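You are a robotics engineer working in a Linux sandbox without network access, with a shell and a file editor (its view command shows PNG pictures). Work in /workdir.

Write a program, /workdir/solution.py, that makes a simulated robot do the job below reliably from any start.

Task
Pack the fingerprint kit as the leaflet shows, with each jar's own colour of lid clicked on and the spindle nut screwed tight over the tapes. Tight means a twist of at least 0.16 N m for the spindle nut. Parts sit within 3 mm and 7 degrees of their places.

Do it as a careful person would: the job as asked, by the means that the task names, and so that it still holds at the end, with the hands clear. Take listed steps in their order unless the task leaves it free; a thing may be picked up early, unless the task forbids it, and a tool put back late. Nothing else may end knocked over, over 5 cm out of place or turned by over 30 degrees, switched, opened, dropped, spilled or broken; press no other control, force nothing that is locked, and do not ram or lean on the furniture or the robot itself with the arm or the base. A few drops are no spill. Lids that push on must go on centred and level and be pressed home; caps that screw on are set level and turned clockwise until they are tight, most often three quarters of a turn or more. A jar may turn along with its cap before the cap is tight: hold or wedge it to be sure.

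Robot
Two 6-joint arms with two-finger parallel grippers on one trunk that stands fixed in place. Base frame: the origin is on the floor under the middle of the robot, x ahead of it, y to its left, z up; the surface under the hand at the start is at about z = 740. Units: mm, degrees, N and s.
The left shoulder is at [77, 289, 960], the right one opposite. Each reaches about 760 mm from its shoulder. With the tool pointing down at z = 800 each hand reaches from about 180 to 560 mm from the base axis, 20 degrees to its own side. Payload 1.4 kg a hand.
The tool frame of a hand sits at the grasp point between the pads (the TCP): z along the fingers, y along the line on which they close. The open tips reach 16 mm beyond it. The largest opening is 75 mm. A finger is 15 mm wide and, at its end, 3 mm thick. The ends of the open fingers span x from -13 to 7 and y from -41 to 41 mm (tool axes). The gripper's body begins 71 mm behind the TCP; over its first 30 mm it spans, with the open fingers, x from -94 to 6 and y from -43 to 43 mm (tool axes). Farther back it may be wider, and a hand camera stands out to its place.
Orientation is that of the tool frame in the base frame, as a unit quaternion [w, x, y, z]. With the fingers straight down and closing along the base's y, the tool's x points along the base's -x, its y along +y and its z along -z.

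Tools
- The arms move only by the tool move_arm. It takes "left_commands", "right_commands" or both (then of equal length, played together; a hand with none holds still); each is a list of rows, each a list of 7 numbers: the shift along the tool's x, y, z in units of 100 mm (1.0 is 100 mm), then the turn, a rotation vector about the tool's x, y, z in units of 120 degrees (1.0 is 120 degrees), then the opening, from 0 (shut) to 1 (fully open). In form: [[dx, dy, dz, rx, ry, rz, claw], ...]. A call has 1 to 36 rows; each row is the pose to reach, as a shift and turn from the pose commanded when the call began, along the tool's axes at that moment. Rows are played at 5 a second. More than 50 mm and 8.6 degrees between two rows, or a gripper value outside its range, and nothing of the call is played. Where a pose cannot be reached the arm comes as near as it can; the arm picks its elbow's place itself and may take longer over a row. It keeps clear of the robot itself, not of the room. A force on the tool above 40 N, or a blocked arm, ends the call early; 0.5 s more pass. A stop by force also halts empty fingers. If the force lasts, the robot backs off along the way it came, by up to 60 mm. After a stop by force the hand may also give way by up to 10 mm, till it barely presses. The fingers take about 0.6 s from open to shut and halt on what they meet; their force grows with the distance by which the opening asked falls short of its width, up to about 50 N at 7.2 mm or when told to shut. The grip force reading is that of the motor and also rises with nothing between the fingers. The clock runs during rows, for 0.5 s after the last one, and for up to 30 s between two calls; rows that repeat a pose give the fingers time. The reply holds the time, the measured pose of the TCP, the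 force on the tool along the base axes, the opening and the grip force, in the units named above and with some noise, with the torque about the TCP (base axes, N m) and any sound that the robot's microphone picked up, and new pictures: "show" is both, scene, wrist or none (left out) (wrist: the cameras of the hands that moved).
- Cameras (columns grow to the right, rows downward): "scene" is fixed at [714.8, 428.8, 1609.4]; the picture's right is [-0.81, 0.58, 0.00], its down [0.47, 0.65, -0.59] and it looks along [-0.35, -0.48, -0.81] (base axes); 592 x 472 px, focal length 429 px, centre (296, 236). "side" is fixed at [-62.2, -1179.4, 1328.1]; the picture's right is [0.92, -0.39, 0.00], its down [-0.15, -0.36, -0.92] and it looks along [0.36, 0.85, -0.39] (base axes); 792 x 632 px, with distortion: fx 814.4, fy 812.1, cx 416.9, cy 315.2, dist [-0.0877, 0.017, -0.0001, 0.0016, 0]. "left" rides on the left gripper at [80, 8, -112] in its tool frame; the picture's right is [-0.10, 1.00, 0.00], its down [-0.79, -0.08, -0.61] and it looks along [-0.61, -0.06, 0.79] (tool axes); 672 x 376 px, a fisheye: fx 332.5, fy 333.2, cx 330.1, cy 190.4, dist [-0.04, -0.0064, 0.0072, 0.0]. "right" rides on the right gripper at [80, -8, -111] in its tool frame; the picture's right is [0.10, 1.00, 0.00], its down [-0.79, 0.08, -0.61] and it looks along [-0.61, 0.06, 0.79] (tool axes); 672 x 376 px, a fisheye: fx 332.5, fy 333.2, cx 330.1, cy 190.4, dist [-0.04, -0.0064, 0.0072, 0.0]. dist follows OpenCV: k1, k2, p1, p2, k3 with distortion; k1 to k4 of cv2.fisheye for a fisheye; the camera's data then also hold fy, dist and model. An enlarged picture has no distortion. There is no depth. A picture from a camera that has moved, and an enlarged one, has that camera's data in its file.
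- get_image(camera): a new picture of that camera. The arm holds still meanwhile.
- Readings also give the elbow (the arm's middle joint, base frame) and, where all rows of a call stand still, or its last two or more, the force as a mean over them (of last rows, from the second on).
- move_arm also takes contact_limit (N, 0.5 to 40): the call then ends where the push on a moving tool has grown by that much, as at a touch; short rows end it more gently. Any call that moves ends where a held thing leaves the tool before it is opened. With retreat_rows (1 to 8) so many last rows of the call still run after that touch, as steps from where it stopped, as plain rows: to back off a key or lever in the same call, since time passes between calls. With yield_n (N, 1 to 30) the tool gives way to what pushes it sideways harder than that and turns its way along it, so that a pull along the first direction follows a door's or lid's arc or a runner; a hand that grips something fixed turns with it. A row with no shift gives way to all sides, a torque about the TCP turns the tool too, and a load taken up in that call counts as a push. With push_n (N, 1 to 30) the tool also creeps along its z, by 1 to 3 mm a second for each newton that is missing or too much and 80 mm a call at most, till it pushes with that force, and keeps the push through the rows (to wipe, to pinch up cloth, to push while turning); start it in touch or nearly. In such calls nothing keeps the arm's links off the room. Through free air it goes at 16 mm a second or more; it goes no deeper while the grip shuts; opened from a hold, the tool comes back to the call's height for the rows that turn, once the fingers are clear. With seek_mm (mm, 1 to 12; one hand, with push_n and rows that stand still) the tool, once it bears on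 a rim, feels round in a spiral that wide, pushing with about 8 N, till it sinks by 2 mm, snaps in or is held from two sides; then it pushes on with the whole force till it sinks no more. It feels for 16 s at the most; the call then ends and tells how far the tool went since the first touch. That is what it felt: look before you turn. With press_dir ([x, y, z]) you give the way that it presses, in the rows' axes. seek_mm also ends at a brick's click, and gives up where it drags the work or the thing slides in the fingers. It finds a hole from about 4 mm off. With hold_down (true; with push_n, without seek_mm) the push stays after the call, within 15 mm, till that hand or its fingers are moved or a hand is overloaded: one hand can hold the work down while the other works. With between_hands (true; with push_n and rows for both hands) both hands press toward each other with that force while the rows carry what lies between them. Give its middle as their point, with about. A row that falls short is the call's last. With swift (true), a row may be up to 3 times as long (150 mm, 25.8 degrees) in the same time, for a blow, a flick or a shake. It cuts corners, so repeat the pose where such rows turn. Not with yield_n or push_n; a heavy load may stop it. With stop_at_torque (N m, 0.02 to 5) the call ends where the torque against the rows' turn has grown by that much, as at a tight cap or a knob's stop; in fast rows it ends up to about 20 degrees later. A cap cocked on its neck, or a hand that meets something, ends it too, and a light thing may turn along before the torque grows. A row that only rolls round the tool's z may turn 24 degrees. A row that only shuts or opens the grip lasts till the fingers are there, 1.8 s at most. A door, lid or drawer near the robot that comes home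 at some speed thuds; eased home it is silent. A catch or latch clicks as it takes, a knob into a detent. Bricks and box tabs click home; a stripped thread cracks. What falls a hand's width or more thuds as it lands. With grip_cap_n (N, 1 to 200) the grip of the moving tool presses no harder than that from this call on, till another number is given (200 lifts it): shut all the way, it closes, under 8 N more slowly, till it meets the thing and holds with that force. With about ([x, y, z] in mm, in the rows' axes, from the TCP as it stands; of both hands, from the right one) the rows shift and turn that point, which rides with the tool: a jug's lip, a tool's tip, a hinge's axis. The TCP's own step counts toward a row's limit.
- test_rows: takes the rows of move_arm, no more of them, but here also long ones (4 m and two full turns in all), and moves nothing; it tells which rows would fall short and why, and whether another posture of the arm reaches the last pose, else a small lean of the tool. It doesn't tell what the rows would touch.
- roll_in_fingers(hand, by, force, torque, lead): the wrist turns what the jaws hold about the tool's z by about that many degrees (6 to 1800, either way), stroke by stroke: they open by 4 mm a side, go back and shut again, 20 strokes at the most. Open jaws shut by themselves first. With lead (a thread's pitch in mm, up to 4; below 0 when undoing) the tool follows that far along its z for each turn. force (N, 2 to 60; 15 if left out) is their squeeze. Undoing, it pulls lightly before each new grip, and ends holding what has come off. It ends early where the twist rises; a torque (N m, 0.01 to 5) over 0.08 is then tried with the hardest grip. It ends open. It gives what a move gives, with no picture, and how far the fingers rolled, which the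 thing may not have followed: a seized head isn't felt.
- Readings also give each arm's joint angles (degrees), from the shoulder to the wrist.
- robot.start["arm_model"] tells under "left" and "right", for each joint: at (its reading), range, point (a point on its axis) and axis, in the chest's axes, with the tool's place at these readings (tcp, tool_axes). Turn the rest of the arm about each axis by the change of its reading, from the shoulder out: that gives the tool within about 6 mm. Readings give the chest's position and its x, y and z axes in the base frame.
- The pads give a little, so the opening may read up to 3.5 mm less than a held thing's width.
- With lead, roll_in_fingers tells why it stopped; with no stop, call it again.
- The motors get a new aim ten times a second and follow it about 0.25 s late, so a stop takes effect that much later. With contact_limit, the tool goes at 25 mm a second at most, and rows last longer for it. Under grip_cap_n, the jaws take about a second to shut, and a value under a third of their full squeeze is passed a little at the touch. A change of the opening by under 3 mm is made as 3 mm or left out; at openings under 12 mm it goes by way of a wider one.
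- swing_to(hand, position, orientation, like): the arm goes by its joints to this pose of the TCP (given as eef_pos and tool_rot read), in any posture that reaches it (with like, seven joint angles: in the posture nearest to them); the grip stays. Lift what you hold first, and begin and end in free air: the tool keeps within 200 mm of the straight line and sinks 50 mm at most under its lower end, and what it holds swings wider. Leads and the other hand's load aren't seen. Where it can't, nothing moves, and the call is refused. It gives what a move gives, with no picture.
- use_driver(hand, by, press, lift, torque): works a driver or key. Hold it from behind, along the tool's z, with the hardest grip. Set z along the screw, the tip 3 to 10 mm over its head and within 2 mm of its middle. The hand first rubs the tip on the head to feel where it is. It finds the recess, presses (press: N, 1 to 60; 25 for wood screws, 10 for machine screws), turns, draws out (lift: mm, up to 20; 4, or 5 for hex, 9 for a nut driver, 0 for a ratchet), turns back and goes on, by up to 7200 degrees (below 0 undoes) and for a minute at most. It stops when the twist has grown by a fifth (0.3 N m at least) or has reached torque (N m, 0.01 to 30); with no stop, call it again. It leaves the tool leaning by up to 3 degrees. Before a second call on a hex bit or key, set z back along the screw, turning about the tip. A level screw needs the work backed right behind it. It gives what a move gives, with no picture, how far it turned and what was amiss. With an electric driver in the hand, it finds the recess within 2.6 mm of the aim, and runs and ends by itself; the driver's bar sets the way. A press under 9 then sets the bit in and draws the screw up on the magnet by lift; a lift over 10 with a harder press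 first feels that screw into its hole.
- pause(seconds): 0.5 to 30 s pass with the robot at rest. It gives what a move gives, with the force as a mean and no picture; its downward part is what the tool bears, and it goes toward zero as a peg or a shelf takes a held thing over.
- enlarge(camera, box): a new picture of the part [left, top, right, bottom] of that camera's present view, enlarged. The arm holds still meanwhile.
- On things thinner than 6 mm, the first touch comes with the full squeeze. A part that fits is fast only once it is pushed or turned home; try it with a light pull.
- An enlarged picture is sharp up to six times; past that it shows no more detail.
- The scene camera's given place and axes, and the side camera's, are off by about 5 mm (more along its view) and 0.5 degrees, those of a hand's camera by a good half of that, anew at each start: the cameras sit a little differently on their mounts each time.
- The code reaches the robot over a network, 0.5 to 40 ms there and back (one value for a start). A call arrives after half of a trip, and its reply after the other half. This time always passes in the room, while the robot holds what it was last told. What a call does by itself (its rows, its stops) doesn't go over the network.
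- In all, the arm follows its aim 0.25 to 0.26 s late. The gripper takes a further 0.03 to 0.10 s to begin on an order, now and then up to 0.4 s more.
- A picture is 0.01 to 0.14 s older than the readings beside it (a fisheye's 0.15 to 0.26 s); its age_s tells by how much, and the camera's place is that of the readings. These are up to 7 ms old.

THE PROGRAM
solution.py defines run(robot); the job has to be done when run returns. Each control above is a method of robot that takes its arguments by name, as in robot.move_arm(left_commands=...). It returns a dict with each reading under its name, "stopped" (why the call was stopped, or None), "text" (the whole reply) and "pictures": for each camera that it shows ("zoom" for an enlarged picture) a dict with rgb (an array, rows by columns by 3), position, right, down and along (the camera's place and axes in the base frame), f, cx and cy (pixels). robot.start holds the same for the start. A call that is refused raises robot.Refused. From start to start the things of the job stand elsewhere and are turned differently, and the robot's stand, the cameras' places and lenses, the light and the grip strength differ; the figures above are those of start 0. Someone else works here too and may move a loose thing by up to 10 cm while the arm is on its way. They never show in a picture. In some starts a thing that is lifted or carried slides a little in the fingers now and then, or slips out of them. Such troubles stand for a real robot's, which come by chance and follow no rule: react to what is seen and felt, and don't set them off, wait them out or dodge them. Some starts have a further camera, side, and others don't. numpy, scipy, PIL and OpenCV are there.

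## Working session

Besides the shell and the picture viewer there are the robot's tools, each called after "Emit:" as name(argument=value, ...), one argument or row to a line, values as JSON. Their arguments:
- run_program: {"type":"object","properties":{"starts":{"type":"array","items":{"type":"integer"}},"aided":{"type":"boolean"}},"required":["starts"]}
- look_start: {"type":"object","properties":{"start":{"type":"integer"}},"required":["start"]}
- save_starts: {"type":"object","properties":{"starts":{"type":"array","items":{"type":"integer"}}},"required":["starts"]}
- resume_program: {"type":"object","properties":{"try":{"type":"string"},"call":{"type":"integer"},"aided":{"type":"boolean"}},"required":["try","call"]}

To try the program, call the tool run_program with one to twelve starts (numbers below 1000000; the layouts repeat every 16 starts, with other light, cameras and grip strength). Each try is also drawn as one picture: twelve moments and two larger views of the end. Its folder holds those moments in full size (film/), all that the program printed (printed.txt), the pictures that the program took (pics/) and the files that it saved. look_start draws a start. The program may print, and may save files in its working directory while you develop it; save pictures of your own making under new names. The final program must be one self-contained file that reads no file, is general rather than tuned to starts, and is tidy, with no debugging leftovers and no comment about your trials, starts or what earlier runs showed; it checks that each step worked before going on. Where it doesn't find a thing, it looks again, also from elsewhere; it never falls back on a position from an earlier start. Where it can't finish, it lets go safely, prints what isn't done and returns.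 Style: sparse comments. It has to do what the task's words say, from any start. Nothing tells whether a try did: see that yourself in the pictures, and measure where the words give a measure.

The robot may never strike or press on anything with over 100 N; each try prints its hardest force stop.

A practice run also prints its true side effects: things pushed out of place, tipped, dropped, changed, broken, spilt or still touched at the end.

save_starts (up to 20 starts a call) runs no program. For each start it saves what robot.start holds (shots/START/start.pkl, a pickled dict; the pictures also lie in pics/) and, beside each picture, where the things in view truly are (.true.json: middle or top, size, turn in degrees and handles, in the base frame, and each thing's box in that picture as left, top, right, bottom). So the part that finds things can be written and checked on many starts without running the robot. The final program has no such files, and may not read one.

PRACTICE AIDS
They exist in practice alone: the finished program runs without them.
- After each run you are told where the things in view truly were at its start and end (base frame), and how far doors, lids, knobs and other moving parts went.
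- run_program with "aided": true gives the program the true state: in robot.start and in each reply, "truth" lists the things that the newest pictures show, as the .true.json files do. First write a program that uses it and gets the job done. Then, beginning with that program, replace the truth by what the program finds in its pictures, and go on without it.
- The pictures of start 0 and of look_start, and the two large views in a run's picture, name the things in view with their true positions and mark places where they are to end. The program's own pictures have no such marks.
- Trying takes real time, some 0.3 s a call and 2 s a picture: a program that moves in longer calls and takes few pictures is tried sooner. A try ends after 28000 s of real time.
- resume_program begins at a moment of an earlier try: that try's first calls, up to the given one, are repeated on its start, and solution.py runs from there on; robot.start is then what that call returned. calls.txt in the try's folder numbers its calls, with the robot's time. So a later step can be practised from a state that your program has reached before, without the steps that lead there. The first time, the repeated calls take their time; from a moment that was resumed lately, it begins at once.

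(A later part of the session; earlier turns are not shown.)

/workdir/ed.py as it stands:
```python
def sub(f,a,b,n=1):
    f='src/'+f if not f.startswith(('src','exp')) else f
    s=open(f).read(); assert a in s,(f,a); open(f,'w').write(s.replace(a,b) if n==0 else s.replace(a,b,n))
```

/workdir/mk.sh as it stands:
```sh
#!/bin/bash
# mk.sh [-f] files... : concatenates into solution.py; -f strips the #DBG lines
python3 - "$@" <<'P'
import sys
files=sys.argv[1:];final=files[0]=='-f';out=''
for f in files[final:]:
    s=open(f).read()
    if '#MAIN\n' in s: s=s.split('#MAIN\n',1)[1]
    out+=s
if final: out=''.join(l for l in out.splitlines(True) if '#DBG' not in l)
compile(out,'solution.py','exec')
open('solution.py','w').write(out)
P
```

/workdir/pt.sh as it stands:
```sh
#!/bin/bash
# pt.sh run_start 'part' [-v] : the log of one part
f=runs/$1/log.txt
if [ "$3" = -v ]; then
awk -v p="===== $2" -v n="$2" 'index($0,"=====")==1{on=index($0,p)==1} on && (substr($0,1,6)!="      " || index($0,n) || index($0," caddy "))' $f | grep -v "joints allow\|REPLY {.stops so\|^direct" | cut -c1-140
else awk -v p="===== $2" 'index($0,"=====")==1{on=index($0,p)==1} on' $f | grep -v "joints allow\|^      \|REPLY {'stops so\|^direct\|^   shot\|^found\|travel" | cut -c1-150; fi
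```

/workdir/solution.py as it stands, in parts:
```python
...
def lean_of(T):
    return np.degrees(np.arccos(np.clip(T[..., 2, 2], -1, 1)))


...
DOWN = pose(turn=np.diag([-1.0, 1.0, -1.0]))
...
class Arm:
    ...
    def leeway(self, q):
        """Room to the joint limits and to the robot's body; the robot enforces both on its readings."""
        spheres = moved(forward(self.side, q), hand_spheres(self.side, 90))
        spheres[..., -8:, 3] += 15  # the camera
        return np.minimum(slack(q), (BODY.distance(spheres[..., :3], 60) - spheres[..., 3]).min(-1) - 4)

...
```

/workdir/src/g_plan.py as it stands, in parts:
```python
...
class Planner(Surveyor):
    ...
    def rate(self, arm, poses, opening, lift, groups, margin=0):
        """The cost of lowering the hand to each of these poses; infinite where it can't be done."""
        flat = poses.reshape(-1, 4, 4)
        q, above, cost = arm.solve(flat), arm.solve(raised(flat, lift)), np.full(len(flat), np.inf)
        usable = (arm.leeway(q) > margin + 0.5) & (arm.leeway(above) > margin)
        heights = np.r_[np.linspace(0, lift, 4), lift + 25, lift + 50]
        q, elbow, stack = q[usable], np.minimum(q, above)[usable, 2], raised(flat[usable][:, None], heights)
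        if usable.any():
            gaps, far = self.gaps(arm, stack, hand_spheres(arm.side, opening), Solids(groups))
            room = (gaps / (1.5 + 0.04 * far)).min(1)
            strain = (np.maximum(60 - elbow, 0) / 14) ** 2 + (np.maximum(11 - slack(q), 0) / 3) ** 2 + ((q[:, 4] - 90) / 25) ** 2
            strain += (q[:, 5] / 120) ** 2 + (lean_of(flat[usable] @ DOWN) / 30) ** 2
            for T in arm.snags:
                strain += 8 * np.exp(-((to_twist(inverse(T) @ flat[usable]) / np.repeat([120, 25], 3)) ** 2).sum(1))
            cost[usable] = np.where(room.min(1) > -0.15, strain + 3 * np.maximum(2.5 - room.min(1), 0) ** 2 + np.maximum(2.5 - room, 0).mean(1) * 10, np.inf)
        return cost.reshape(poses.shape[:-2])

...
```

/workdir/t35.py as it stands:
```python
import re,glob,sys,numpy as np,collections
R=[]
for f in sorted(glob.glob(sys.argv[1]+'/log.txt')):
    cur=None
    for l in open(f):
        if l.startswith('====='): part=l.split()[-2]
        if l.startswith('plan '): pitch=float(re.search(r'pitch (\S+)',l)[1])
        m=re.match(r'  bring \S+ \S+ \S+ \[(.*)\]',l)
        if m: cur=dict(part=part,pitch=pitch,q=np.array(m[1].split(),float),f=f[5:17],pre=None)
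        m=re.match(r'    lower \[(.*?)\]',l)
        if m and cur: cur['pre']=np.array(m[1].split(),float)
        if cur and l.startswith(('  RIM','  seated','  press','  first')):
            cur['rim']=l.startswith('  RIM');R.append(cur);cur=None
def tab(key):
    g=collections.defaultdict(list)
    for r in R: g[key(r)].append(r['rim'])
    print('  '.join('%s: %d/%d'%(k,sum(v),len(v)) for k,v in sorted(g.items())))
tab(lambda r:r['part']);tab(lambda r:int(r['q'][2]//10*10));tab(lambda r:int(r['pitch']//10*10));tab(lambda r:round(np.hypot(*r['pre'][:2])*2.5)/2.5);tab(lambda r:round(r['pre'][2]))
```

```bash
cd /workdir && python3 - <<'E'
from ed import sub
sub('g_plan.py',"""        usable = (arm.leeway(q) > margin + 0.5) & (arm.leeway(above) > margin)
        heights = np.r_[np.linspace(0, lift, 4), lift + 25, lift + 50]
""","""        leeway = np.minimum(arm.leeway(q) - 0.5, arm.leeway(above))
        usable, heights = leeway > 0, np.r_[np.linspace(0, lift, 4), lift + 25, lift + 50]
""")
sub('g_plan.py',"""(lean_of(flat[usable] @ DOWN) / 30) ** 2
""","""(lean_of(flat[usable] @ DOWN) / 30) ** 2 + 10 * np.maximum(margin - leeway[usable], 0)
""")
E
(python3 off.py 6 5 > v/off_a.txt 2>&1 &  python3 off.py 13 15 > v/off_b.txt 2>&1; wait); cat v/off_a.txt v/off_b.txt; ./mk.sh src/[a-h]*.py; mkdir -p old/src_049; cp src/*.py old/src_049/; wc solution.py
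```

```text
6  bjar:L-5/8 wjar:L-5/8 rjar:L-5/7 blid:L-30/16 wlid:L-5/9 rlid:L-15/21 wcar:R-5/1 bcar:R-5/2 ibox:R-5/1 ltap:R-20/6 utap:R-10/3 snut:R-5/4 tor:R-5/1 lou:R15/3 obru:L-0/0 ibru:L-0/0 wan:L-5/1 38s
5  bjar:R53/16 wjar:L42/14 rjar:L42/14 blid:L51/20 wlid:R33/13 rlid:L36/14 wcar:R51/21 bcar:R5/24>L30/14 ibox:R-5/23>L25/13 ltap:R41/9 utap:L15/4 snut:R51/15 tor:R25/4 lou:R33/7 obru:L46/15 ibru:L40/13 wan:L34/6 37s
13  bjar:L-5/8 wjar:L-5/8 rjar:L-5/8 blid:L53/19 wlid:L10/9 rlid:L41/16 wcar:R20/5 bcar:R15/4 ibox:R5/3 ltap:R25/6 utap:R25/5 snut:L42/29 tor:R42/8 lou:R31/7 obru:L30/10 ibru:L-30/9 wan:L36/6 42s
15  bjar:L-5/8 wjar:L-5/8 rjar:L42/13 blid:L20/11 wlid:L-5/9 rlid:R-5/9 wcar:R-5/1 bcar:R5/2 ibox:R-5/2 ltap:R10/5 utap:R-5/3 snut:R-10/24 tor:R-0/1 lou:R-0/2 obru:L5/0 ibru:L10/1 wan:L-5/1 43s
 1736 10841 91174 solution.py
```

Emit:
run_program(
  starts=[144,145,146,147,148,149,150,151],
)

```text
start 144: the program ran to its end; ended at 1119 s after 608 calls; force stops 0; side effects: none; picture: runs/049_start144/film.png
truly, at the start (base frame, mm): kit caddy middle [383.0, -36.0, 788.0], turned 5.0 degrees; powder jar middle [244.0, 143.0, 763.0], turned -52.0 degrees; powder jar middle [378.0, 354.0, 763.0], turned -165.0 degrees; powder jar middle [554.0, 276.0, 763.0], turned 99.0 degrees; powder brush middle [454.0, 245.0, 813.0], turned -94.0 degrees; powder brush middle [447.0, 141.0, 813.0], turned -94.0 degrees; magnetic wand middle [451.0, 193.0, 797.0], turned -94.0 degrees; card pack middle [407.0, -379.0, 781.0], turned -120.0 degrees; card pack middle [383.0, -421.0, 781.0], turned -120.0 degrees; ink box middle [431.0, -337.0, 781.0], turned -120.0 degrees; ultraviolet torch middle [553.0, -347.0, 783.0], turned 137.0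 degrees; brass loupe middle [547.0, -223.0, 762.0], turned -136.0 degrees; lifting tape roll middle [271.0, -316.0, 752.0], turned 0.0 degrees; lifting tape roll middle [232.0, -424.0, 752.0], turned -110.0 degrees; jar lid middle [370.0, 265.0, 747.0], turned 87.0 degrees; jar lid middle [360.0, 162.0, 747.0], turned -32.0 degrees
truly, at the end (base frame, mm): kit caddy middle [383.0, -36.0, 788.0], turned 5.0 degrees; powder jar middle [262.0, -87.0, 775.0], turned -130.0 degrees; powder jar middle [327.0, -82.0, 775.0], turned -147.0 degrees; powder jar middle [392.0, -76.0, 775.0], turned 62.0 degrees; powder brush middle [281.0, -3.0, 819.0], turned -136.0 degrees; powder brush middle [238.0, -4.0, 819.0], turned -85.0 degrees; magnetic wand middle [322.0, 1.0, 803.0], turned -115.0 degrees; card pack middle [452.0, -69.0, 785.0], turned -174.0 degrees; card pack middle [489.0, -65.0, 785.0], turned -175.0 degrees; ink box middle [527.0, -62.0, 785.0], turned -175.0 degrees; ultraviolet torch middle [374.0, 6.0, 795.0], turned -79.0 degrees; brass loupe middle [432.0, 11.0, 774.0], turned -142.0 degrees; lifting tape roll middle [503.0, 16.0, 810.0], turned 92.0 degrees; lifting tape roll middle [504.0, 17.0, 786.0], turned 75.0 degrees; jar lid middle [262.0, -87.0, 796.0], turned -26.0 degrees; jar lid middle [327.0, -82.0, 796.0], turned -50.0 degrees
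lower tape: it has slipped out of the fingers
The kit is packed.

start 145: the program ran to its end; ended at 1942 s after 1158 calls; force stops 0; side effects: none; picture: runs/049_start145/film.png
truly, at the start (base frame, mm): kit caddy middle [486.0, 30.0, 788.0], turned -174.0 degrees; powder jar middle [376.0, 467.0, 763.0], turned 107.0 degrees; powder jar middle [467.0, 210.0, 763.0], turned 123.0 degrees; powder jar middle [324.0, 242.0, 763.0], turned -171.0 degrees; powder brush middle [546.0, 406.0, 813.0], turned -94.0 degrees; powder brush middle [539.0, 302.0, 813.0], turned -94.0 degrees; magnetic wand middle [542.0, 354.0, 797.0], turned -94.0 degrees; card pack middle [633.0, -242.0, 781.0], turned -86.0 degrees; card pack middle [636.0, -290.0, 781.0], turned -86.0 degrees; ink box middle [630.0, -194.0, 781.0], turned -86.0 degrees; ultraviolet torch middle [445.0, -322.0, 783.0], turned 72.0 degrees; brass loupe middle [473.0, -153.0, 762.0], turned -148.0 degrees; lifting tape roll middle [517.0, -280.0, 752.0], turned 11.0 degrees; lifting tape roll middle [295.0, -235.0, 752.0], turned 72.0 degrees; jar lid middle [700.0, 295.0, 747.0], turned 161.0 degrees; jar lid middle [405.0, 326.0, 747.0], turned 49.0 degrees
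truly, at the end (base frame, mm): kit caddy middle [486.0, 30.0, 788.0], turned -174.0 degrees; powder jar middle [606.0, 83.0, 775.0], turned 47.0 degrees; powder jar middle [541.0, 75.0, 775.0], turned 21.0 degrees; powder jar middle [477.0, 69.0, 775.0], turned 46.0 degrees; powder brush middle [587.0, -2.0, 819.0], turned -134.0 degrees; powder brush middle [343.0, -143.0, 749.0], turned -86.0 degrees; magnetic wand middle [546.0, -6.0, 803.0], turned -131.0 degrees; card pack middle [415.0, 63.0, 785.0], turned 6.0 degrees; card pack middle [379.0, 55.0, 792.0], turned 6.0 degrees; ink box middle [340.0, 54.0, 785.0], turned 6.0 degrees; ultraviolet torch middle [495.0, -11.0, 795.0], turned -175.0 degrees; brass loupe middle [438.0, -18.0, 774.0], turned -166.0 degrees; lifting tape roll middle [366.0, -23.0, 786.0], turned 4.0 degrees; lifting tape roll middle [366.0, -23.0, 810.0], turned 114.0 degrees; jar lid middle [606.0, 83.0, 796.0], turned 131.0 degrees; jar lid middle [541.0, 75.0, 796.0], turned 13.0 degrees
red jar: it is not where it was seen
black cards: it does not sit right
black cards: it is not where it was seen
black cards: it is not where it was seen
black cards: it is not where it was seen
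outer brush: it does not sit right
outer brush: a pose is out of reach
outer brush: its place is out of reach
outer brush: its place is out of reach
outer brush: it is not where it was seen
outer brush: it is not to be seen
outer brush: it is not to be seen
Not done: outer brush

start 146: the program ran to its end; ended at 1498 s after 1029 calls; force stops 0; side effects: none; picture: runs/049_start146/film.png
truly, at the start (base frame, mm): kit caddy middle [481.0, -86.0, 788.0], turned -87.0 degrees; powder jar middle [310.0, -34.0, 763.0], turned -91.0 degrees; powder jar middle [380.0, 157.0, 763.0], turned 69.0 degrees; powder jar middle [332.0, 50.0, 763.0], turned -22.0 degrees; powder brush middle [573.0, 254.0, 813.0], turned -109.0 degrees; powder brush middle [538.0, 156.0, 813.0], turned -109.0 degrees; magnetic wand middle [556.0, 205.0, 797.0], turned -109.0 degrees; card pack middle [551.0, -418.0, 781.0], turned -88.0 degrees; card pack middle [553.0, -466.0, 781.0], turned -88.0 degrees; ink box middle [550.0, -370.0, 781.0], turned -88.0 degrees; ultraviolet torch middle [547.0, -546.0, 783.0], turned -129.0 degrees; brass loupe middle [322.0, -279.0, 762.0], turned -85.0 degrees; lifting tape roll middle [661.0, -351.0, 752.0], turned 177.0 degrees; lifting tape roll middle [452.0, -401.0, 752.0], turned 12.0 degrees; jar lid middle [629.0, 52.0, 747.0], turned -69.0 degrees; jar lid middle [295.0, 241.0, 747.0], turned -149.0 degrees
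truly, at the end (base frame, mm): kit caddy middle [482.0, -86.0, 788.0], turned -87.0 degrees; powder jar middle [436.0, 36.0, 775.0], turned -33.0 degrees; powder jar middle [438.0, -29.0, 775.0], turned -50.0 degrees; powder jar middle [442.0, -93.0, 775.0], turned -42.0 degrees; powder brush middle [522.0, 15.0, 819.0], turned -116.0 degrees; powder brush middle [516.0, 56.0, 819.0], turned -47.0 degrees; magnetic wand middle [520.0, -28.0, 803.0], turned -87.0 degrees; card pack middle [446.0, -154.0, 785.0], turned -87.0 degrees; card pack middle [447.0, -191.0, 785.0], turned 93.0 degrees; ink box middle [449.0, -231.0, 785.0], turned -86.0 degrees; ultraviolet torch middle [523.0, -80.0, 795.0], turned -78.0 degrees; brass loupe middle [527.0, -137.0, 774.0], turned 8.0 degrees; lifting tape roll middle [528.0, -208.0, 810.0], turned -174.0 degrees; lifting tape roll middle [528.0, -208.0, 786.0], turned 34.0 degrees; jar lid middle [436.0, 36.0, 796.0], turned -78.0 degrees; jar lid middle [438.0, -29.0, 796.0], turned -152.0 degrees
outer brush: the arm was stopped on its way down
outer brush: its place is out of reach
outer brush: its place is out of reach
outer brush: its place is out of reach
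outer brush: its place is out of reach
outer brush: its place is out of reach
inner brush: it does not sit right
The kit is packed.

start 147: the program ran to its end; ended at 991 s after 517 calls; force stops 0; side effects: none; picture: runs/049_start147/film.png
truly, at the start (base frame, mm): kit caddy middle [361.0, -88.0, 788.0], turned -88.0 degrees; powder jar middle [317.0, 145.0, 763.0], turned 95.0 degrees; powder jar middle [225.0, 144.0, 763.0], turned 168.0 degrees; powder jar middle [329.0, 274.0, 763.0], turned 127.0 degrees; powder brush middle [460.0, 253.0, 813.0], turned -92.0 degrees; powder brush middle [457.0, 149.0, 813.0], turned -92.0 degrees; magnetic wand middle [458.0, 201.0, 797.0], turned -92.0 degrees; card pack middle [348.0, -355.0, 781.0], turned -96.0 degrees; card pack middle [343.0, -403.0, 781.0], turned -96.0 degrees; ink box middle [353.0, -307.0, 781.0], turned -96.0 degrees; ultraviolet torch middle [470.0, -303.0, 783.0], turned -88.0 degrees; brass loupe middle [196.0, -23.0, 762.0], turned 154.0 degrees; lifting tape roll middle [522.0, -390.0, 752.0], turned -91.0 degrees; lifting tape roll middle [312.0, -502.0, 752.0], turned -42.0 degrees; jar lid middle [533.0, 164.0, 747.0], turned 110.0 degrees; jar lid middle [471.0, 365.0, 747.0], turned 15.0 degrees
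truly, at the end (base frame, mm): kit caddy middle [361.0, -88.0, 788.0], turned -88.0 degrees; powder jar middle [316.0, 36.0, 775.0], turned 81.0 degrees; powder jar middle [319.0, -29.0, 775.0], turned 176.0 degrees; powder jar middle [322.0, -95.0, 775.0], turned 147.0 degrees; powder brush middle [399.0, 54.0, 819.0], turned -123.0 degrees; powder brush middle [399.0, 11.0, 819.0], turned -117.0 degrees; magnetic wand middle [401.0, -30.0, 803.0], turned 92.0 degrees; card pack middle [324.0, -156.0, 785.0], turned 92.0 degrees; card pack middle [325.0, -192.0, 785.0], turned -88.0 degrees; ink box middle [326.0, -231.0, 785.0], turned -87.0 degrees; ultraviolet torch middle [404.0, -81.0, 795.0], turned -62.0 degrees; brass loupe middle [406.0, -140.0, 774.0], turned -124.0 degrees; lifting tape roll middle [406.0, -211.0, 810.0], turned 0.0 degrees; lifting tape roll middle [407.0, -212.0, 786.0], turned 21.0 degrees; jar lid middle [316.0, 36.0, 796.0], turned -20.0 degrees; jar lid middle [319.0, -29.0, 796.0], turned -25.0 degrees
The kit is packed.

start 148: the program ran to its end; ended at 1305 s after 748 calls; force stops 0; side effects: none; picture: runs/049_start148/film.png
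truly, at the start (base frame, mm): kit caddy middle [445.0, -44.0, 788.0], turned 98.0 degrees; powder jar middle [249.0, -54.0, 763.0], turned -11.0 degrees; powder jar middle [338.0, 281.0, 763.0], turned -1.0 degrees; powder jar middle [375.0, 360.0, 763.0], turned 139.0 degrees; powder brush middle [488.0, 291.0, 813.0], turned -97.0 degrees; powder brush middle [474.0, 188.0, 813.0], turned -97.0 degrees; magnetic wand middle [481.0, 240.0, 797.0], turned -97.0 degrees; card pack middle [474.0, -322.0, 781.0], turned -79.0 degrees; card pack middle [483.0, -369.0, 781.0], turned -79.0 degrees; ink box middle [465.0, -274.0, 781.0], turned -79.0 degrees; ultraviolet torch middle [321.0, -390.0, 783.0], turned 47.0 degrees; brass loupe middle [257.0, -428.0, 762.0], turned -51.0 degrees; lifting tape roll middle [274.0, -233.0, 752.0], turned 83.0 degrees; lifting tape roll middle [440.0, -457.0, 752.0], turned -123.0 degrees; jar lid middle [281.0, 24.0, 747.0], turned 48.0 degrees; jar lid middle [622.0, 404.0, 747.0], turned 101.0 degrees
truly, at the end (base frame, mm): kit caddy middle [445.0, -44.0, 788.0], turned 98.0 degrees; powder jar middle [501.0, -162.0, 775.0], turned 27.0 degrees; powder jar middle [494.0, -99.0, 775.0], turned -52.0 degrees; powder jar middle [484.0, -33.0, 775.0], turned 69.0 degrees; powder brush middle [416.0, -147.0, 819.0], turned -169.0 degrees; powder brush middle [422.0, -189.0, 819.0], turned -135.0 degrees; magnetic wand middle [411.0, -106.0, 803.0], turned -173.0 degrees; card pack middle [476.0, 26.0, 785.0], turned 97.0 degrees; card pack middle [472.0, 64.0, 785.0], turned 98.0 degrees; ink box middle [466.0, 102.0, 785.0], turned 98.0 degrees; ultraviolet torch middle [405.0, -55.0, 795.0], turned 145.0 degrees; brass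 loupe middle [396.0, 2.0, 774.0], turned 92.0 degrees; lifting tape roll middle [390.0, 73.0, 810.0], turned 78.0 degrees; lifting tape roll middle [390.0, 74.0, 786.0], turned -67.0 degrees; jar lid middle [501.0, -162.0, 796.0], turned 6.0 degrees; jar lid middle [494.0, -99.0, 796.0], turned 49.0 degrees
red jar: it is not where it was seen
inner brush: it does not sit right
The kit is packed.

start 149: the program ran to its end; ended at 1386 s after 961 calls; force stops 0; side effects: fk brush1 is still touched; picture: runs/049_start149/film.png
truly, at the start (base frame, mm): kit caddy middle [553.0, 1.0, 788.0], turned 90.0 degrees; powder jar middle [371.0, 307.0, 763.0], turned -6.0 degrees; powder jar middle [336.0, 464.0, 763.0], turned 40.0 degrees; powder jar middle [699.0, 342.0, 763.0], turned 39.0 degrees; powder brush middle [507.0, 330.0, 813.0], turned -121.0 degrees; powder brush middle [453.0, 242.0, 813.0], turned -121.0 degrees; magnetic wand middle [480.0, 286.0, 797.0], turned -121.0 degrees; card pack middle [523.0, -340.0, 781.0], turned -83.0 degrees; card pack middle [529.0, -387.0, 781.0], turned -83.0 degrees; ink box middle [517.0, -292.0, 781.0], turned -83.0 degrees; ultraviolet torch middle [598.0, -213.0, 783.0], turned 41.0 degrees; brass loupe middle [388.0, -370.0, 762.0], turned -27.0 degrees; lifting tape roll middle [351.0, -44.0, 752.0], turned -6.0 degrees; lifting tape roll middle [417.0, -258.0, 752.0], turned 94.0 degrees; jar lid middle [610.0, 356.0, 747.0], turned -153.0 degrees; jar lid middle [308.0, 236.0, 747.0], turned 135.0 degrees
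truly, at the end (base frame, mm): kit caddy middle [553.0, 1.0, 788.0], turned 90.0 degrees; powder jar middle [593.0, -124.0, 775.0], turned -50.0 degrees; powder jar middle [593.0, -59.0, 775.0], turned -21.0 degrees; powder jar middle [593.0, 6.0, 775.0], turned 7.0 degrees; powder brush middle [510.0, -139.0, 819.0], turned -164.0 degrees; powder brush middle [508.0, -97.0, 926.0], turned -148.0 degrees; magnetic wand middle [480.0, 286.0, 797.0], turned -121.0 degrees; card pack middle [594.0, 68.0, 785.0], turned -90.0 degrees; card pack middle [594.0, 105.0, 785.0], turned 89.0 degrees; ink box middle [594.0, 143.0, 785.0], turned 89.0 degrees; ultraviolet torch middle [511.0, -4.0, 795.0], turned 60.0 degrees; brass loupe middle [511.0, 55.0, 774.0], turned 63.0 degrees; lifting tape roll middle [513.0, 126.0, 786.0], turned 20.0 degrees; lifting tape roll middle [514.0, 126.0, 810.0], turned 124.0 degrees; jar lid middle [593.0, -124.0, 796.0], turned -179.0 degrees; jar lid middle [593.0, -59.0, 796.0], turned 98.0 degrees
inner brush: it does not go in
inner brush: its place is out of reach
inner brush: its place is out of reach
inner brush: its place is out of reach
inner brush: its place is out of reach
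inner brush: its place is out of reach
inner brush: its place is out of reach
inner brush: its place is out of reach
inner brush: its place is out of reach
inner brush: its place is out of reach
inner brush: its place is out of reach
wand: its place is out of reach
wand: its place is out of reach
wand: its place is out of reach
Not done: inner brush, wand

start 150: the program ran to its end; ended at 1315 s after 766 calls; force stops 0; side effects: none; picture: runs/049_start150/film.png
truly, at the start (base frame, mm): kit caddy middle [379.0, -19.0, 788.0], turned -86.0 degrees; powder jar middle [192.0, 162.0, 763.0], turned 1.0 degrees; powder jar middle [284.0, 269.0, 763.0], turned 175.0 degrees; powder jar middle [394.0, 439.0, 763.0], turned 25.0 degrees; powder brush middle [376.0, 334.0, 813.0], turned -94.0 degrees; powder brush middle [369.0, 230.0, 813.0], turned -94.0 degrees; magnetic wand middle [372.0, 282.0, 797.0], turned -94.0 degrees; card pack middle [467.0, -299.0, 781.0], turned -120.0 degrees; card pack middle [443.0, -341.0, 781.0], turned -120.0 degrees; ink box middle [492.0, -258.0, 781.0], turned -120.0 degrees; ultraviolet torch middle [306.0, -456.0, 783.0], turned 93.0 degrees; brass loupe middle [524.0, -111.0, 762.0], turned 70.0 degrees; lifting tape roll middle [229.0, -155.0, 752.0], turned -93.0 degrees; lifting tape roll middle [203.0, -259.0, 752.0], turned 31.0 degrees; jar lid middle [204.0, 299.0, 747.0], turned 15.0 degrees; jar lid middle [534.0, 183.0, 747.0], turned -10.0 degrees
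truly, at the end (base frame, mm): kit caddy middle [379.0, -19.0, 788.0], turned -86.0 degrees; powder jar middle [330.0, 103.0, 775.0], turned -29.0 degrees; powder jar middle [335.0, 38.0, 775.0], turned -163.0 degrees; powder jar middle [340.0, -28.0, 775.0], turned -79.0 degrees; powder brush middle [411.0, 123.0, 819.0], turned -136.0 degrees; powder brush middle [414.0, 82.0, 819.0], turned -130.0 degrees; magnetic wand middle [417.0, 41.0, 803.0], turned 174.0 degrees; card pack middle [345.0, -87.0, 785.0], turned -86.0 degrees; card pack middle [348.0, -126.0, 785.0], turned -86.0 degrees; ink box middle [350.0, -164.0, 785.0], turned -86.0 degrees; ultraviolet torch middle [421.0, -11.0, 795.0], turned 97.0 degrees; brass loupe middle [425.0, -68.0, 774.0], turned 140.0 degrees; lifting tape roll middle [429.0, -141.0, 786.0], turned -47.0 degrees; lifting tape roll middle [428.0, -140.0, 810.0], turned 17.0 degrees; jar lid middle [330.0, 103.0, 796.0], turned -110.0 degrees; jar lid middle [335.0, 38.0, 796.0], turned 0.0 degrees
black jar: it is not where it was seen
black lid: the hand does not get to its place
black lid: the hand does not get to its place
The kit is packed.

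start 151: the program ran to its end; ended at 2029 s after 1349 calls; force stops 0; side effects: fk loupe on the floor; fk brush1 is still touched; picture: runs/049_start151/film.png
truly, at the start (base frame, mm): kit caddy middle [375.0, -84.0, 788.0], turned 97.0 degrees; powder jar middle [631.0, 214.0, 763.0], turned 151.0 degrees; powder jar middle [571.0, 30.0, 763.0], turned 86.0 degrees; powder jar middle [357.0, 137.0, 763.0], turned 109.0 degrees; powder brush middle [446.0, 255.0, 813.0], turned -87.0 degrees; powder brush middle [452.0, 151.0, 813.0], turned -87.0 degrees; magnetic wand middle [449.0, 203.0, 797.0], turned -87.0 degrees; card pack middle [487.0, -380.0, 781.0], turned -110.0 degrees; card pack middle [471.0, -425.0, 781.0], turned -110.0 degrees; ink box middle [503.0, -334.0, 781.0], turned -110.0 degrees; ultraviolet torch middle [608.0, -523.0, 783.0], turned 38.0 degrees; brass loupe middle [430.0, -515.0, 762.0], turned 173.0 degrees; lifting tape roll middle [353.0, -359.0, 752.0], turned -94.0 degrees; lifting tape roll middle [255.0, -321.0, 752.0], turned 133.0 degrees; jar lid middle [252.0, 152.0, 747.0], turned -136.0 degrees; jar lid middle [312.0, 370.0, 747.0], turned 52.0 degrees
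truly, at the end (base frame, mm): kit caddy middle [375.0, -84.0, 788.0], turned 97.0 degrees; powder jar middle [430.0, -204.0, 775.0], turned 77.0 degrees; powder jar middle [422.0, -139.0, 775.0], turned 63.0 degrees; powder jar middle [415.0, -75.0, 775.0], turned -4.0 degrees; powder brush middle [350.0, -228.0, 819.0], turned -142.0 degrees; powder brush middle [345.0, -186.0, 926.0], turned -133.0 degrees; magnetic wand middle [449.0, 203.0, 797.0], turned -87.0 degrees; card pack middle [407.0, -15.0, 785.0], turned -83.0 degrees; card pack middle [403.0, 23.0, 785.0], turned -84.0 degrees; ink box middle [398.0, 61.0, 785.0], turned -84.0 degrees; ultraviolet torch middle [334.0, -94.0, 795.0], turned 49.0 degrees; lifting tape roll middle [321.0, 35.0, 786.0], turned 22.0 degrees; lifting tape roll middle [321.0, 34.0, 810.0], turned -161.0 degrees; jar lid middle [430.0, -204.0, 796.0], turned -84.0 degrees; jar lid middle [422.0, -139.0, 796.0], turned -31.0 degrees; jar lid middle [415.0, -75.0, 796.0], turned -40.0 degrees
black jar: it has slipped out of the fingers
torch: it has slipped out of the fingers
loupe: the arm was stopped on its way
loupe: it is not to be seen
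loupe: it is not to be seen
loupe: it is not to be seen
loupe: it is not where it was seen
loupe: it is not to be seen
loupe: it is not to be seen
loupe: it is not to be seen
inner brush: it does not go in
inner brush: its place is out of reach
inner brush: its place is out of reach
inner brush: its place is out of reach
inner brush: its place is out of reach
inner brush: its place is out of reach
inner brush: its place is out of reach
inner brush: its place is out of reach
inner brush: its place is out of reach
inner brush: its place is out of reach
inner brush: its place is out of reach
wand: its place is out of reach
wand: its place is out of reach
wand: its place is out of reach
Not done: loupe, inner brush, wand
```

```bash
cd /workdir; python3 st.py 049; python3 t35.py 'runs/049_start*'
```

```text
## 049_start144
   red lid: L20/11 RIM snap
   lower tape: R25/8 <the held thing left the to> F(it has slipped out of th) R-25/8
   spindle nut: L25/6 strokes left 30.00 120.00 <the torque grew by the amo>*2
## 049_start145
   red jar: L-5/8 F(it is not where it was s) L-5/8
   black cards: R30/14 RIM F(it does not sit right) L-0/1e F(it is not where it was s) R25/5e F(it is not where it was s) L30/9e F(it is not where it was s) L5/9
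   spindle nut: R10/4 <the torque grew by the amo> strokes right -5.00 192.00 <the torque grew by the amo>*2
   torch: R-15/3 RIM
   outer brush: L47/15 F(it does not sit right) R50/17 RIM F(a pose is out of reach) F(its place is out of reac)*2 L50/19 F(it is not where it was s) F(it is not to be seen)*2
   inner brush: L40/13 RIM*6
## 049_start146
   spindle nut: R10/4 strokes right 10.00 192.00 <the torque grew by the amo>*2
   outer brush: L25/3 RIM*11 F(the arm was stopped on i) F(its place is out of reac)*5 L-30/11 RIM
   inner brush: L30/11 RIM*8 F(it does not sit right) R30/11 RIM*4
## 049_start147
   spindle nut: R35/8 strokes right -0.00 192.00 <the torque grew by the amo>*2
## 049_start148
   red jar: L-20/9 F(it is not where it was s) L20/10
   spindle nut: R15/5 strokes left -0.00 192.00 <the torque grew by the amo>*2
   outer brush: L41/14 RIM*3
   inner brush: L33/12 RIM*3 F(it does not sit right) R-0/0
## 049_start149
   red lid: L38/15 RIM*2 snap
   black cards: R-0/24e> L32/14
   ink box: R-5/23e> L30/13
   spindle nut: R51/14 strokes left 20.00 144.00 <the torque grew by the amo>*2
   torch: R25/4 RIM
   outer brush: L48/16 RIM*4
   inner brush: L42/14 RIM*13 F(it does not go in) F(its place is out of reac)*10
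## 049_start150
   black jar: L-5/8 F(it is not where it was s) R-0/8
   black lid: L-30/12 RIM*4 F(the hand does not get to)*2 L-25/12 snap
   white lid: L-5/9 RIM*6 snap
   spindle nut: R-5/4 strokes right -0.00 192.00 <the torque grew by the amo>*2
## 049_start151
   black jar: L41/13 <the held thing left the to> F(it has slipped out of th) L41/15
   red lid: L36/14 RIM snap
   spindle nut: R-0/4 strokes right -0.00 192.00 <the torque grew by the amo>*2
   torch: R35/6 <the held thing left the to> F(it has slipped out of th) R38/9 RIM
   loupe: R10/2 <the held thing left the to> F(the arm was stopped on i) F(it is not to be seen)*3 L15/3 F(it is not where it was s) F(it is not to be seen)*3
   outer brush: L41/14 RIM*3
   inner brush: L33/12 RIM*13 F(it does not go in) F(its place is out of reac)*10
box: 0/8  brush: 12/20  cards: 1/17  jar: 0/24  lid: 5/25  loupe: 0/7  nut: 0/8  tape: 0/16  torch: 3/8  wand: 0/6
40: 0/5  50: 2/16  60: 10/64  70: 5/20  80: 1/13  90: 2/7  100: 0/6  110: 0/3  120: 0/2  130: 0/2  140: 1/1
-30: 2/5  -20: 1/5  -10: 1/34  0: 0/23  10: 0/17  20: 3/11  30: 8/27  40: 5/12  50: 1/5
0.0: 1/6  0.4: 5/57  0.8: 10/57  1.2: 2/15  1.6: 1/2  2.0: 1/1  2.8: 1/1
-4: 0/1  -3: 0/2  -2: 2/7  -1: 5/41  0: 9/58  1: 5/28  2: 0/2
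```

```bash
cd /workdir && ./pt.sh 049_start149 'inner brush' | head -120
```

```text
===== inner brush 129.71
plan inner brush 13.78 left Grip(width=24, tips=112, heading=None) pitch 42.50 heading -13.35 site None q [  7.12   9.64 128.14   2.56  86.36  -4.85]
    lower [ 0.19 -0.13  0.16] dq [ 0.38  2.55  2.66 -4.93  0.    0.  ] err [ 0.18  0.05 -0.06  0.16  0.29 -0.03]
    lower [-0.12 -0.7   0.22] dq [ 0.08  3.79  3.97 -7.68  0.    0.  ] err [-0.15  0.06 -0.01 -0.01 -0.05  0.02]
  off [-0.18 -0.67 -0.13  0.22 -0.04  0.19]
  gripped 22.80
  in hand [-0.17 -2.04  1.7  -1.14  0.02  0.29] 22.80
  bring 1 4.05 -42.50 [40.56 49.67 65.43 23.8  88.63 -1.38]
  align [-0.43  1.67 46.87] 0.16 +- [0.22 0.59 0.2  0.31 0.12 0.71] force [-8.8  7.8 -2. ]
  watched [ 0.62  2.72 46.99] 0.75
    lower [0.61 0.83 1.86] dq [-0.32 -0.43  3.74 -4.27  0.    0.  ] err [-0.08 -0.14  0.56 -0.58 -0.37 -0.13]
  align [-0.07 -0.12 35.78] 0.11 +- [0.16 0.46 0.1  0.22 0.09 0.71] force [ 3.4 -2.2 -0.6]
  watched [ 0.39  0.4  35.93] 0.17
    lower [ 0.52 -0.11 -1.35] dq [ 0.02  0.29  2.18 -2.6   0.    0.  ] err [-0.07  0.08 -0.58  0.68 -0.09 -0.01]
  entered [0.51 0.05 6.32] 18 force 2.70
  deeper [-6.1  -8.31 -1.39] force 5.20
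  deeper [ -8.97 -11.75  -1.81] force 6.20
  RIM
    DOUBT inner brush left share 0.38 0.83 merit 1.29 17.88 [  5.53 -13.26   1.12  -5.71  -2.45  -0.02]
  align [ 9.51 11.09 47.91] 6.10 +- [0.31 0.95 0.19 0.6  0.19 1.44] force [ 0.4 -0.8 -3.1]
  watched [10.79 12.42 48.34] 6.95
    lower [0.61 0.01 0.54] dq [  0.03  -4.6   15.34 -17.8    0.     0.  ] err [ 0.08 -0.03  0.16 -0.07 -0.01 -0.1 ]
  align [-0.73 -1.72 34.3 ] 0.45 +- [0.18 0.51 0.1  0.25 0.1  1.42] force [ 7.5 -6.  -0.7]
  watched [ 0.1  -1.   34.42] 0.29
    lower [ 0.26  0.28 -0.23] dq [ 0.12  0.58  1.49 -1.92  0.    0.  ] err [ 0.02 -0.04  0.    0.07  0.    0.01]
  entered [1.51 0.82 6.8 ] 18 force 2.20
  deeper [-5.67 -7.19 -1.31] force 5.50
  deeper [-7.82 -9.9  -1.85] force 6.00
  RIM
    DOUBT inner brush left share 0.50 0.75 merit 4.51 16.63 [  4.04 -11.57   0.77  -5.38  -1.85   0.  ]
  align [ 7.69  7.65 46.5 ] 5.41 +- [0.35 1.19 0.12 0.67 0.2  1.89] force [ 0.4  0.8 -4.3]
  watched [ 8.97  9.17 46.72] 5.91
    lower [-1.48  0.8  -0.87] dq [ -0.12  -2.03  10.5  -14.48   0.     0.  ] err [ 0.07  0.1  -0.42  0.32 -0.02 -0.1 ]
  align [-0.03 -0.55 33.97] 0.45 +- [0.19 0.54 0.1  0.26 0.11 1.88] force [ 6.5 -5.9 -1.2]
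  watched [-0.11 -0.59 33.96] 0.47
    lower [-0.61  0.78 -1.47] dq [-0.18  1.11  0.32 -0.98  0.    0.  ] err [ 0.01 -0.01 -0.33  0.27  0.05 -0.  ]
  entered [ 1.73 -0.79  6.25] 18 force 3.60
  deeper [-3.87 -7.4  -1.39] force 4.90
  deeper [ -6.14 -10.74  -1.52] force 4.40
  RIM
    DOUBT inner brush left share 0.41 0.75 merit -1.93 16.88 [ 4.18 -9.52  0.59 -4.41 -1.89  0.01]
  align [ 7.11  8.47 46.95] 4.92 +- [0.38 1.36 0.12 0.7  0.21 2.25] force [-0.8  0.8 -3.5]
  watched [ 9.43 10.72 47.21] 6.10
    lower [ 0.45 -0.42  1.04] dq [  0.12  -0.74   9.21 -14.62   0.    -0.64] err [-0.   -0.03  0.14 -0.19 -0.07  0.15]
  align [ 1.21  0.23 35.47] 0.18 +- [0.22 0.62 0.1  0.28 0.12 2.22] force [ 5.5 -4.7 -0.7]
  watched [ 1.11  0.18 35.44] 0.11
    lower [-1.69 -0.4  -1.2 ] dq [ 0.02  1.06  1.   -1.96  0.    0.  ] err [-0.13 -0.02 -0.13 -0.04 -0.09 -0.01]
    lower [-0.81 -0.64 -0.34] dq [-0.13  1.03  0.31 -0.99  0.    0.  ] err [-0.17 -0.04  0.05 -0.1  -0.07 -0.03]
  entered [-5.29 -6.97 20.6 ] 18 force 4.60
  RIM
    DOUBT inner brush left share 0.60 0.81 merit 8.30 20.06 [ 3.65 -8.52  0.44 -3.79 -1.66  0.03]
  align [ 4.88  6.98 46.92] 4.16 +- [0.38 1.39 0.12 0.65 0.2  2.53] force [ 1.6 -2.6 -2. ]
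  watched [ 6.54  8.53 47.03] 4.94
    lower [-0.04 -0.61 -0.77] dq [  0.22   0.63   6.82 -12.31   0.     0.  ] err [-0.03 -0.14 -0.02  0.09 -0.   -0.08]
  align [ 0.02  1.18 33.86] 0.08 +- [0.21 0.61 0.11 0.28 0.12 2.49] force [ 0.5 -0.1  2.6]
  watched [ 0.29  1.46 33.83] 0.21
    lower [-0.65 -0.09 -0.26] dq [ 0.08  0.97  0.9  -2.1   0.    0.  ] err [-0.03 -0.01  0.12 -0.3  -0.04 -0.07]
  entered [-6.54 -5.01 20.91] 18 force 4.40
  RIM
    DOUBT inner brush left share 0.71 0.82 merit 13.20 20.83 [ 2.86 -7.93  0.38 -3.6  -1.28  0.04]
  align [ 4.58  5.53 47.42] 3.60 +- [0.34 1.24 0.12 0.54 0.17 2.77] force [ 2.5 -1.8 -2.9]
  watched [ 6.19  7.13 47.46] 4.53
    lower [-0.63 -0.51  0.16] dq [  0.42   1.92   4.9  -11.27   0.     0.  ] err [-0.04  0.06 -0.06 -0.06 -0.13 -0.06]
  align [-1.47  0.93 34.64] 0.10 +- [0.21 0.61 0.11 0.27 0.12 2.69] force [0.7 1.2 2.9]
  watched [-1.74  0.7  34.68] 0.10
    lower [-0.26 -0.37 -0.57] dq [-0.5   1.29  0.38 -1.64 -0.82  0.  ] err [-0.1  -0.05 -0.24  0.43 -0.24 -0.05]
  entered [-8.38 -7.27 20.89] 18 force 5.50
  RIM
    DOUBT inner brush left share 0.45 0.77 merit 0.68 18.67 [ 3.78 -9.18  0.48 -4.09 -1.68  0.05]
  align [ 6.05  7.81 47.5 ] 4.37 +- [0.33 1.27 0.17 0.51 0.16 2.94] force [-0.8 -0.9 -3.7]
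  watched [ 7.16  8.89 47.52] 4.96
    lower [-0.62  0.05 -0.87] dq [  0.01   3.2    3.56 -11.61   0.     0.  ] err [-0.04 -0.02 -0.07 -0.02 -0.06 -0.07]
  align [-1.18 -0.8  34.42] 0.40 +- [0.2  0.59 0.12 0.25 0.11 2.89] force [0.4 0.  2.8]
  watched [-0.83 -0.37 34.47] 0.41
    lower [-1.29  0.9  -0.65] dq [-0.09  1.48  0.29 -1.96  0.    0.  ] err [-0.03  0.17 -0.18 -0.24 -0.03 -0.  ]
    lower [ 0.6   1.08 -1.04] dq [-0.01  1.22  0.32 -1.21  0.    0.  ] err [ 0.07 -0.1   0.1  -0.14 -0.09 -0.  ]
  entered [ 0.09 -2.28  6.13] 18 force 2.80
  deeper [-5.7  -9.12 -0.54] force 5.40
  deeper [ -8.1  -12.18  -1.21] force 6.30
  RIM
    DOUBT inner brush left share 0.34 0.83 merit -0.17 20.44 [  5.81 -12.49   1.27  -5.82  -2.68   0.1 ]
  align [ 8.1  11.28 47.48] 6.40 +- [0.28 1.11 0.22 0.42 0.14 3.09] force [ 1.1  0.2 -4.3]
  watched [10.21 13.32 47.43] 7.41
    lower [-0.99 -0.4  -0.31] dq [ -1.04   5.17   3.37 -15.78  -2.54  -1.01] err [-0.05  0.12  0.18 -0.6   0.05  0.03]
  align [ 0.77 -1.81 34.68] 0.11 +- [0.18 0.55 0.14 0.23 0.11 2.93] force [ 0.  -0.2  2.6]
  watched [ 0.87 -1.62 34.78] 0.21
    lower [-0.77 -0.08 -0.61] dq [ 0.24  1.67  0.19 -2.09  0.65  0.  ] err [-0.08  0.02 -0.06 -0.07  0.02 -0.01]
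  entered [ 2.35 -1.17  5.96] 18 force 3.20
  deeper [-2.75 -7.82 -0.8 ] force 5.90
  deeper [ -4.77 -10.19  -1.09] force 7.20
  RIM
    DOUBT inner brush left share 0.30 0.79 merit -2.10 19.51 [ 5.02 -6.66  1.08 -3.27 -2.29  0.09]
  align [ 4.49  8.16 45.5 ] 4.00 +- [0.24 1.07 0.27 0.38 0.13 3.13] force [ 0.9 -1.6 -5. ]
  watched [ 6.    9.62 45.29] 4.61
    lower [-0.78 -1.05 -0.51] dq [ -0.92   4.27   1.38 -10.05  -2.15  -0.88] err [-0.13 -0.08 -0.04  0.18 -0.11 -0.05]
  align [ 2.08  0.36 34.59] 0.26 +- [0.17 0.5  0.15 0.21 0.1  3.04] force [ 0.2 -0.3  2.8]
  watched [ 2.27  0.72 34.67] 0.14
    lower [ 0.08 -0.48  0.55] dq [ 0.31  1.61 -0.15 -1.38  0.77  0.  ] err [ 0.06  0.03  0.07 -0.02  0.34  0.16]
  entered [-2.55 -6.98 21.08] 18 force 5.30
  RIM
    DOUBT inner brush left share 0.32 0.87 merit -5.63 22.93 [ 3.18 -8.14  0.73 -3.8  -1.45  0.12]
  align [ 5.9   5.73 47.47] 3.89 +- [0.2  0.93 0.29 0.33 0.12 3.23] force [ 4.3 -3.2 -3.9]
  watched [ 6.89  6.75 47.25] 4.33
    lower [-0.25 -0.14 -1.67] dq [ -0.14   4.72   1.17 -10.17  -0.79   0.  ] err [ 0.03 -0.19  0.08  0.03  0.05 -0.06]
  align [ 0.83  3.   33.69] 0.17 +- [0.15 0.46 0.16 0.19 0.09 3.16] force [-0.1 -0.7  2.4]
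  watched [ 1.06  3.36 33.71] 0.07
    lower [-0.03 -0.82  0.02] dq [ 0.26  1.59 -0.23 -1.43  0.79  0.  ] err [-0.11 -0.06  0.11  0.02 -0.18  0.  ]
  entered [-4.53 -3.28 21.62] 18 force 5.90
  RIM
    DOUBT inner brush left share 0.36 0.86 merit -3.27 23.01 [ 2.74 -7.58  0.59 -3.49 -1.21  0.12]
  align [ 6.35  5.76 44.67] 3.83 +- [0.18 0.84 0.33 0.29 0.11 3.34] force [ 0.4 -1.4 -3.9]
  watched [ 7.01  6.46 44.59] 4.18
    lower [ 0.12 -0.69 -1.06] dq [ 0.39  4.87 -0.38 -8.67 -0.99  0.  ] err [-0.03 -0.21  0.2   0.06 -0.04 -0.05]
  align [-1.59  1.62 33.7 ] 0.38 +- [0.14 0.42 0.16 0.18 0.08 3.28] force [-2.2  2.5  3.8]
  watched [-1.56  1.84 33.76] 0.28
    lower [ 0.84 -0.4   1.28] dq [ 0.24  1.49 -0.18 -1.23  0.72  0.  ] err [ 0.11  0.12  0.2  -0.29  0.29 -0.02]
  entered [-7.12 -3.89 21.84] 18 force 5.80
  RIM
    DOUBT inner brush left share 0.33 0.88 merit -4.93 23.18 [ 2.81 -7.23  0.43 -3.28 -1.24  0.12]
  align [ 5.01  6.11 46.41] 3.43 +- [0.17 0.77 0.35 0.27 0.11 3.44] force [ 2.7 -1.4 -5.4]
```

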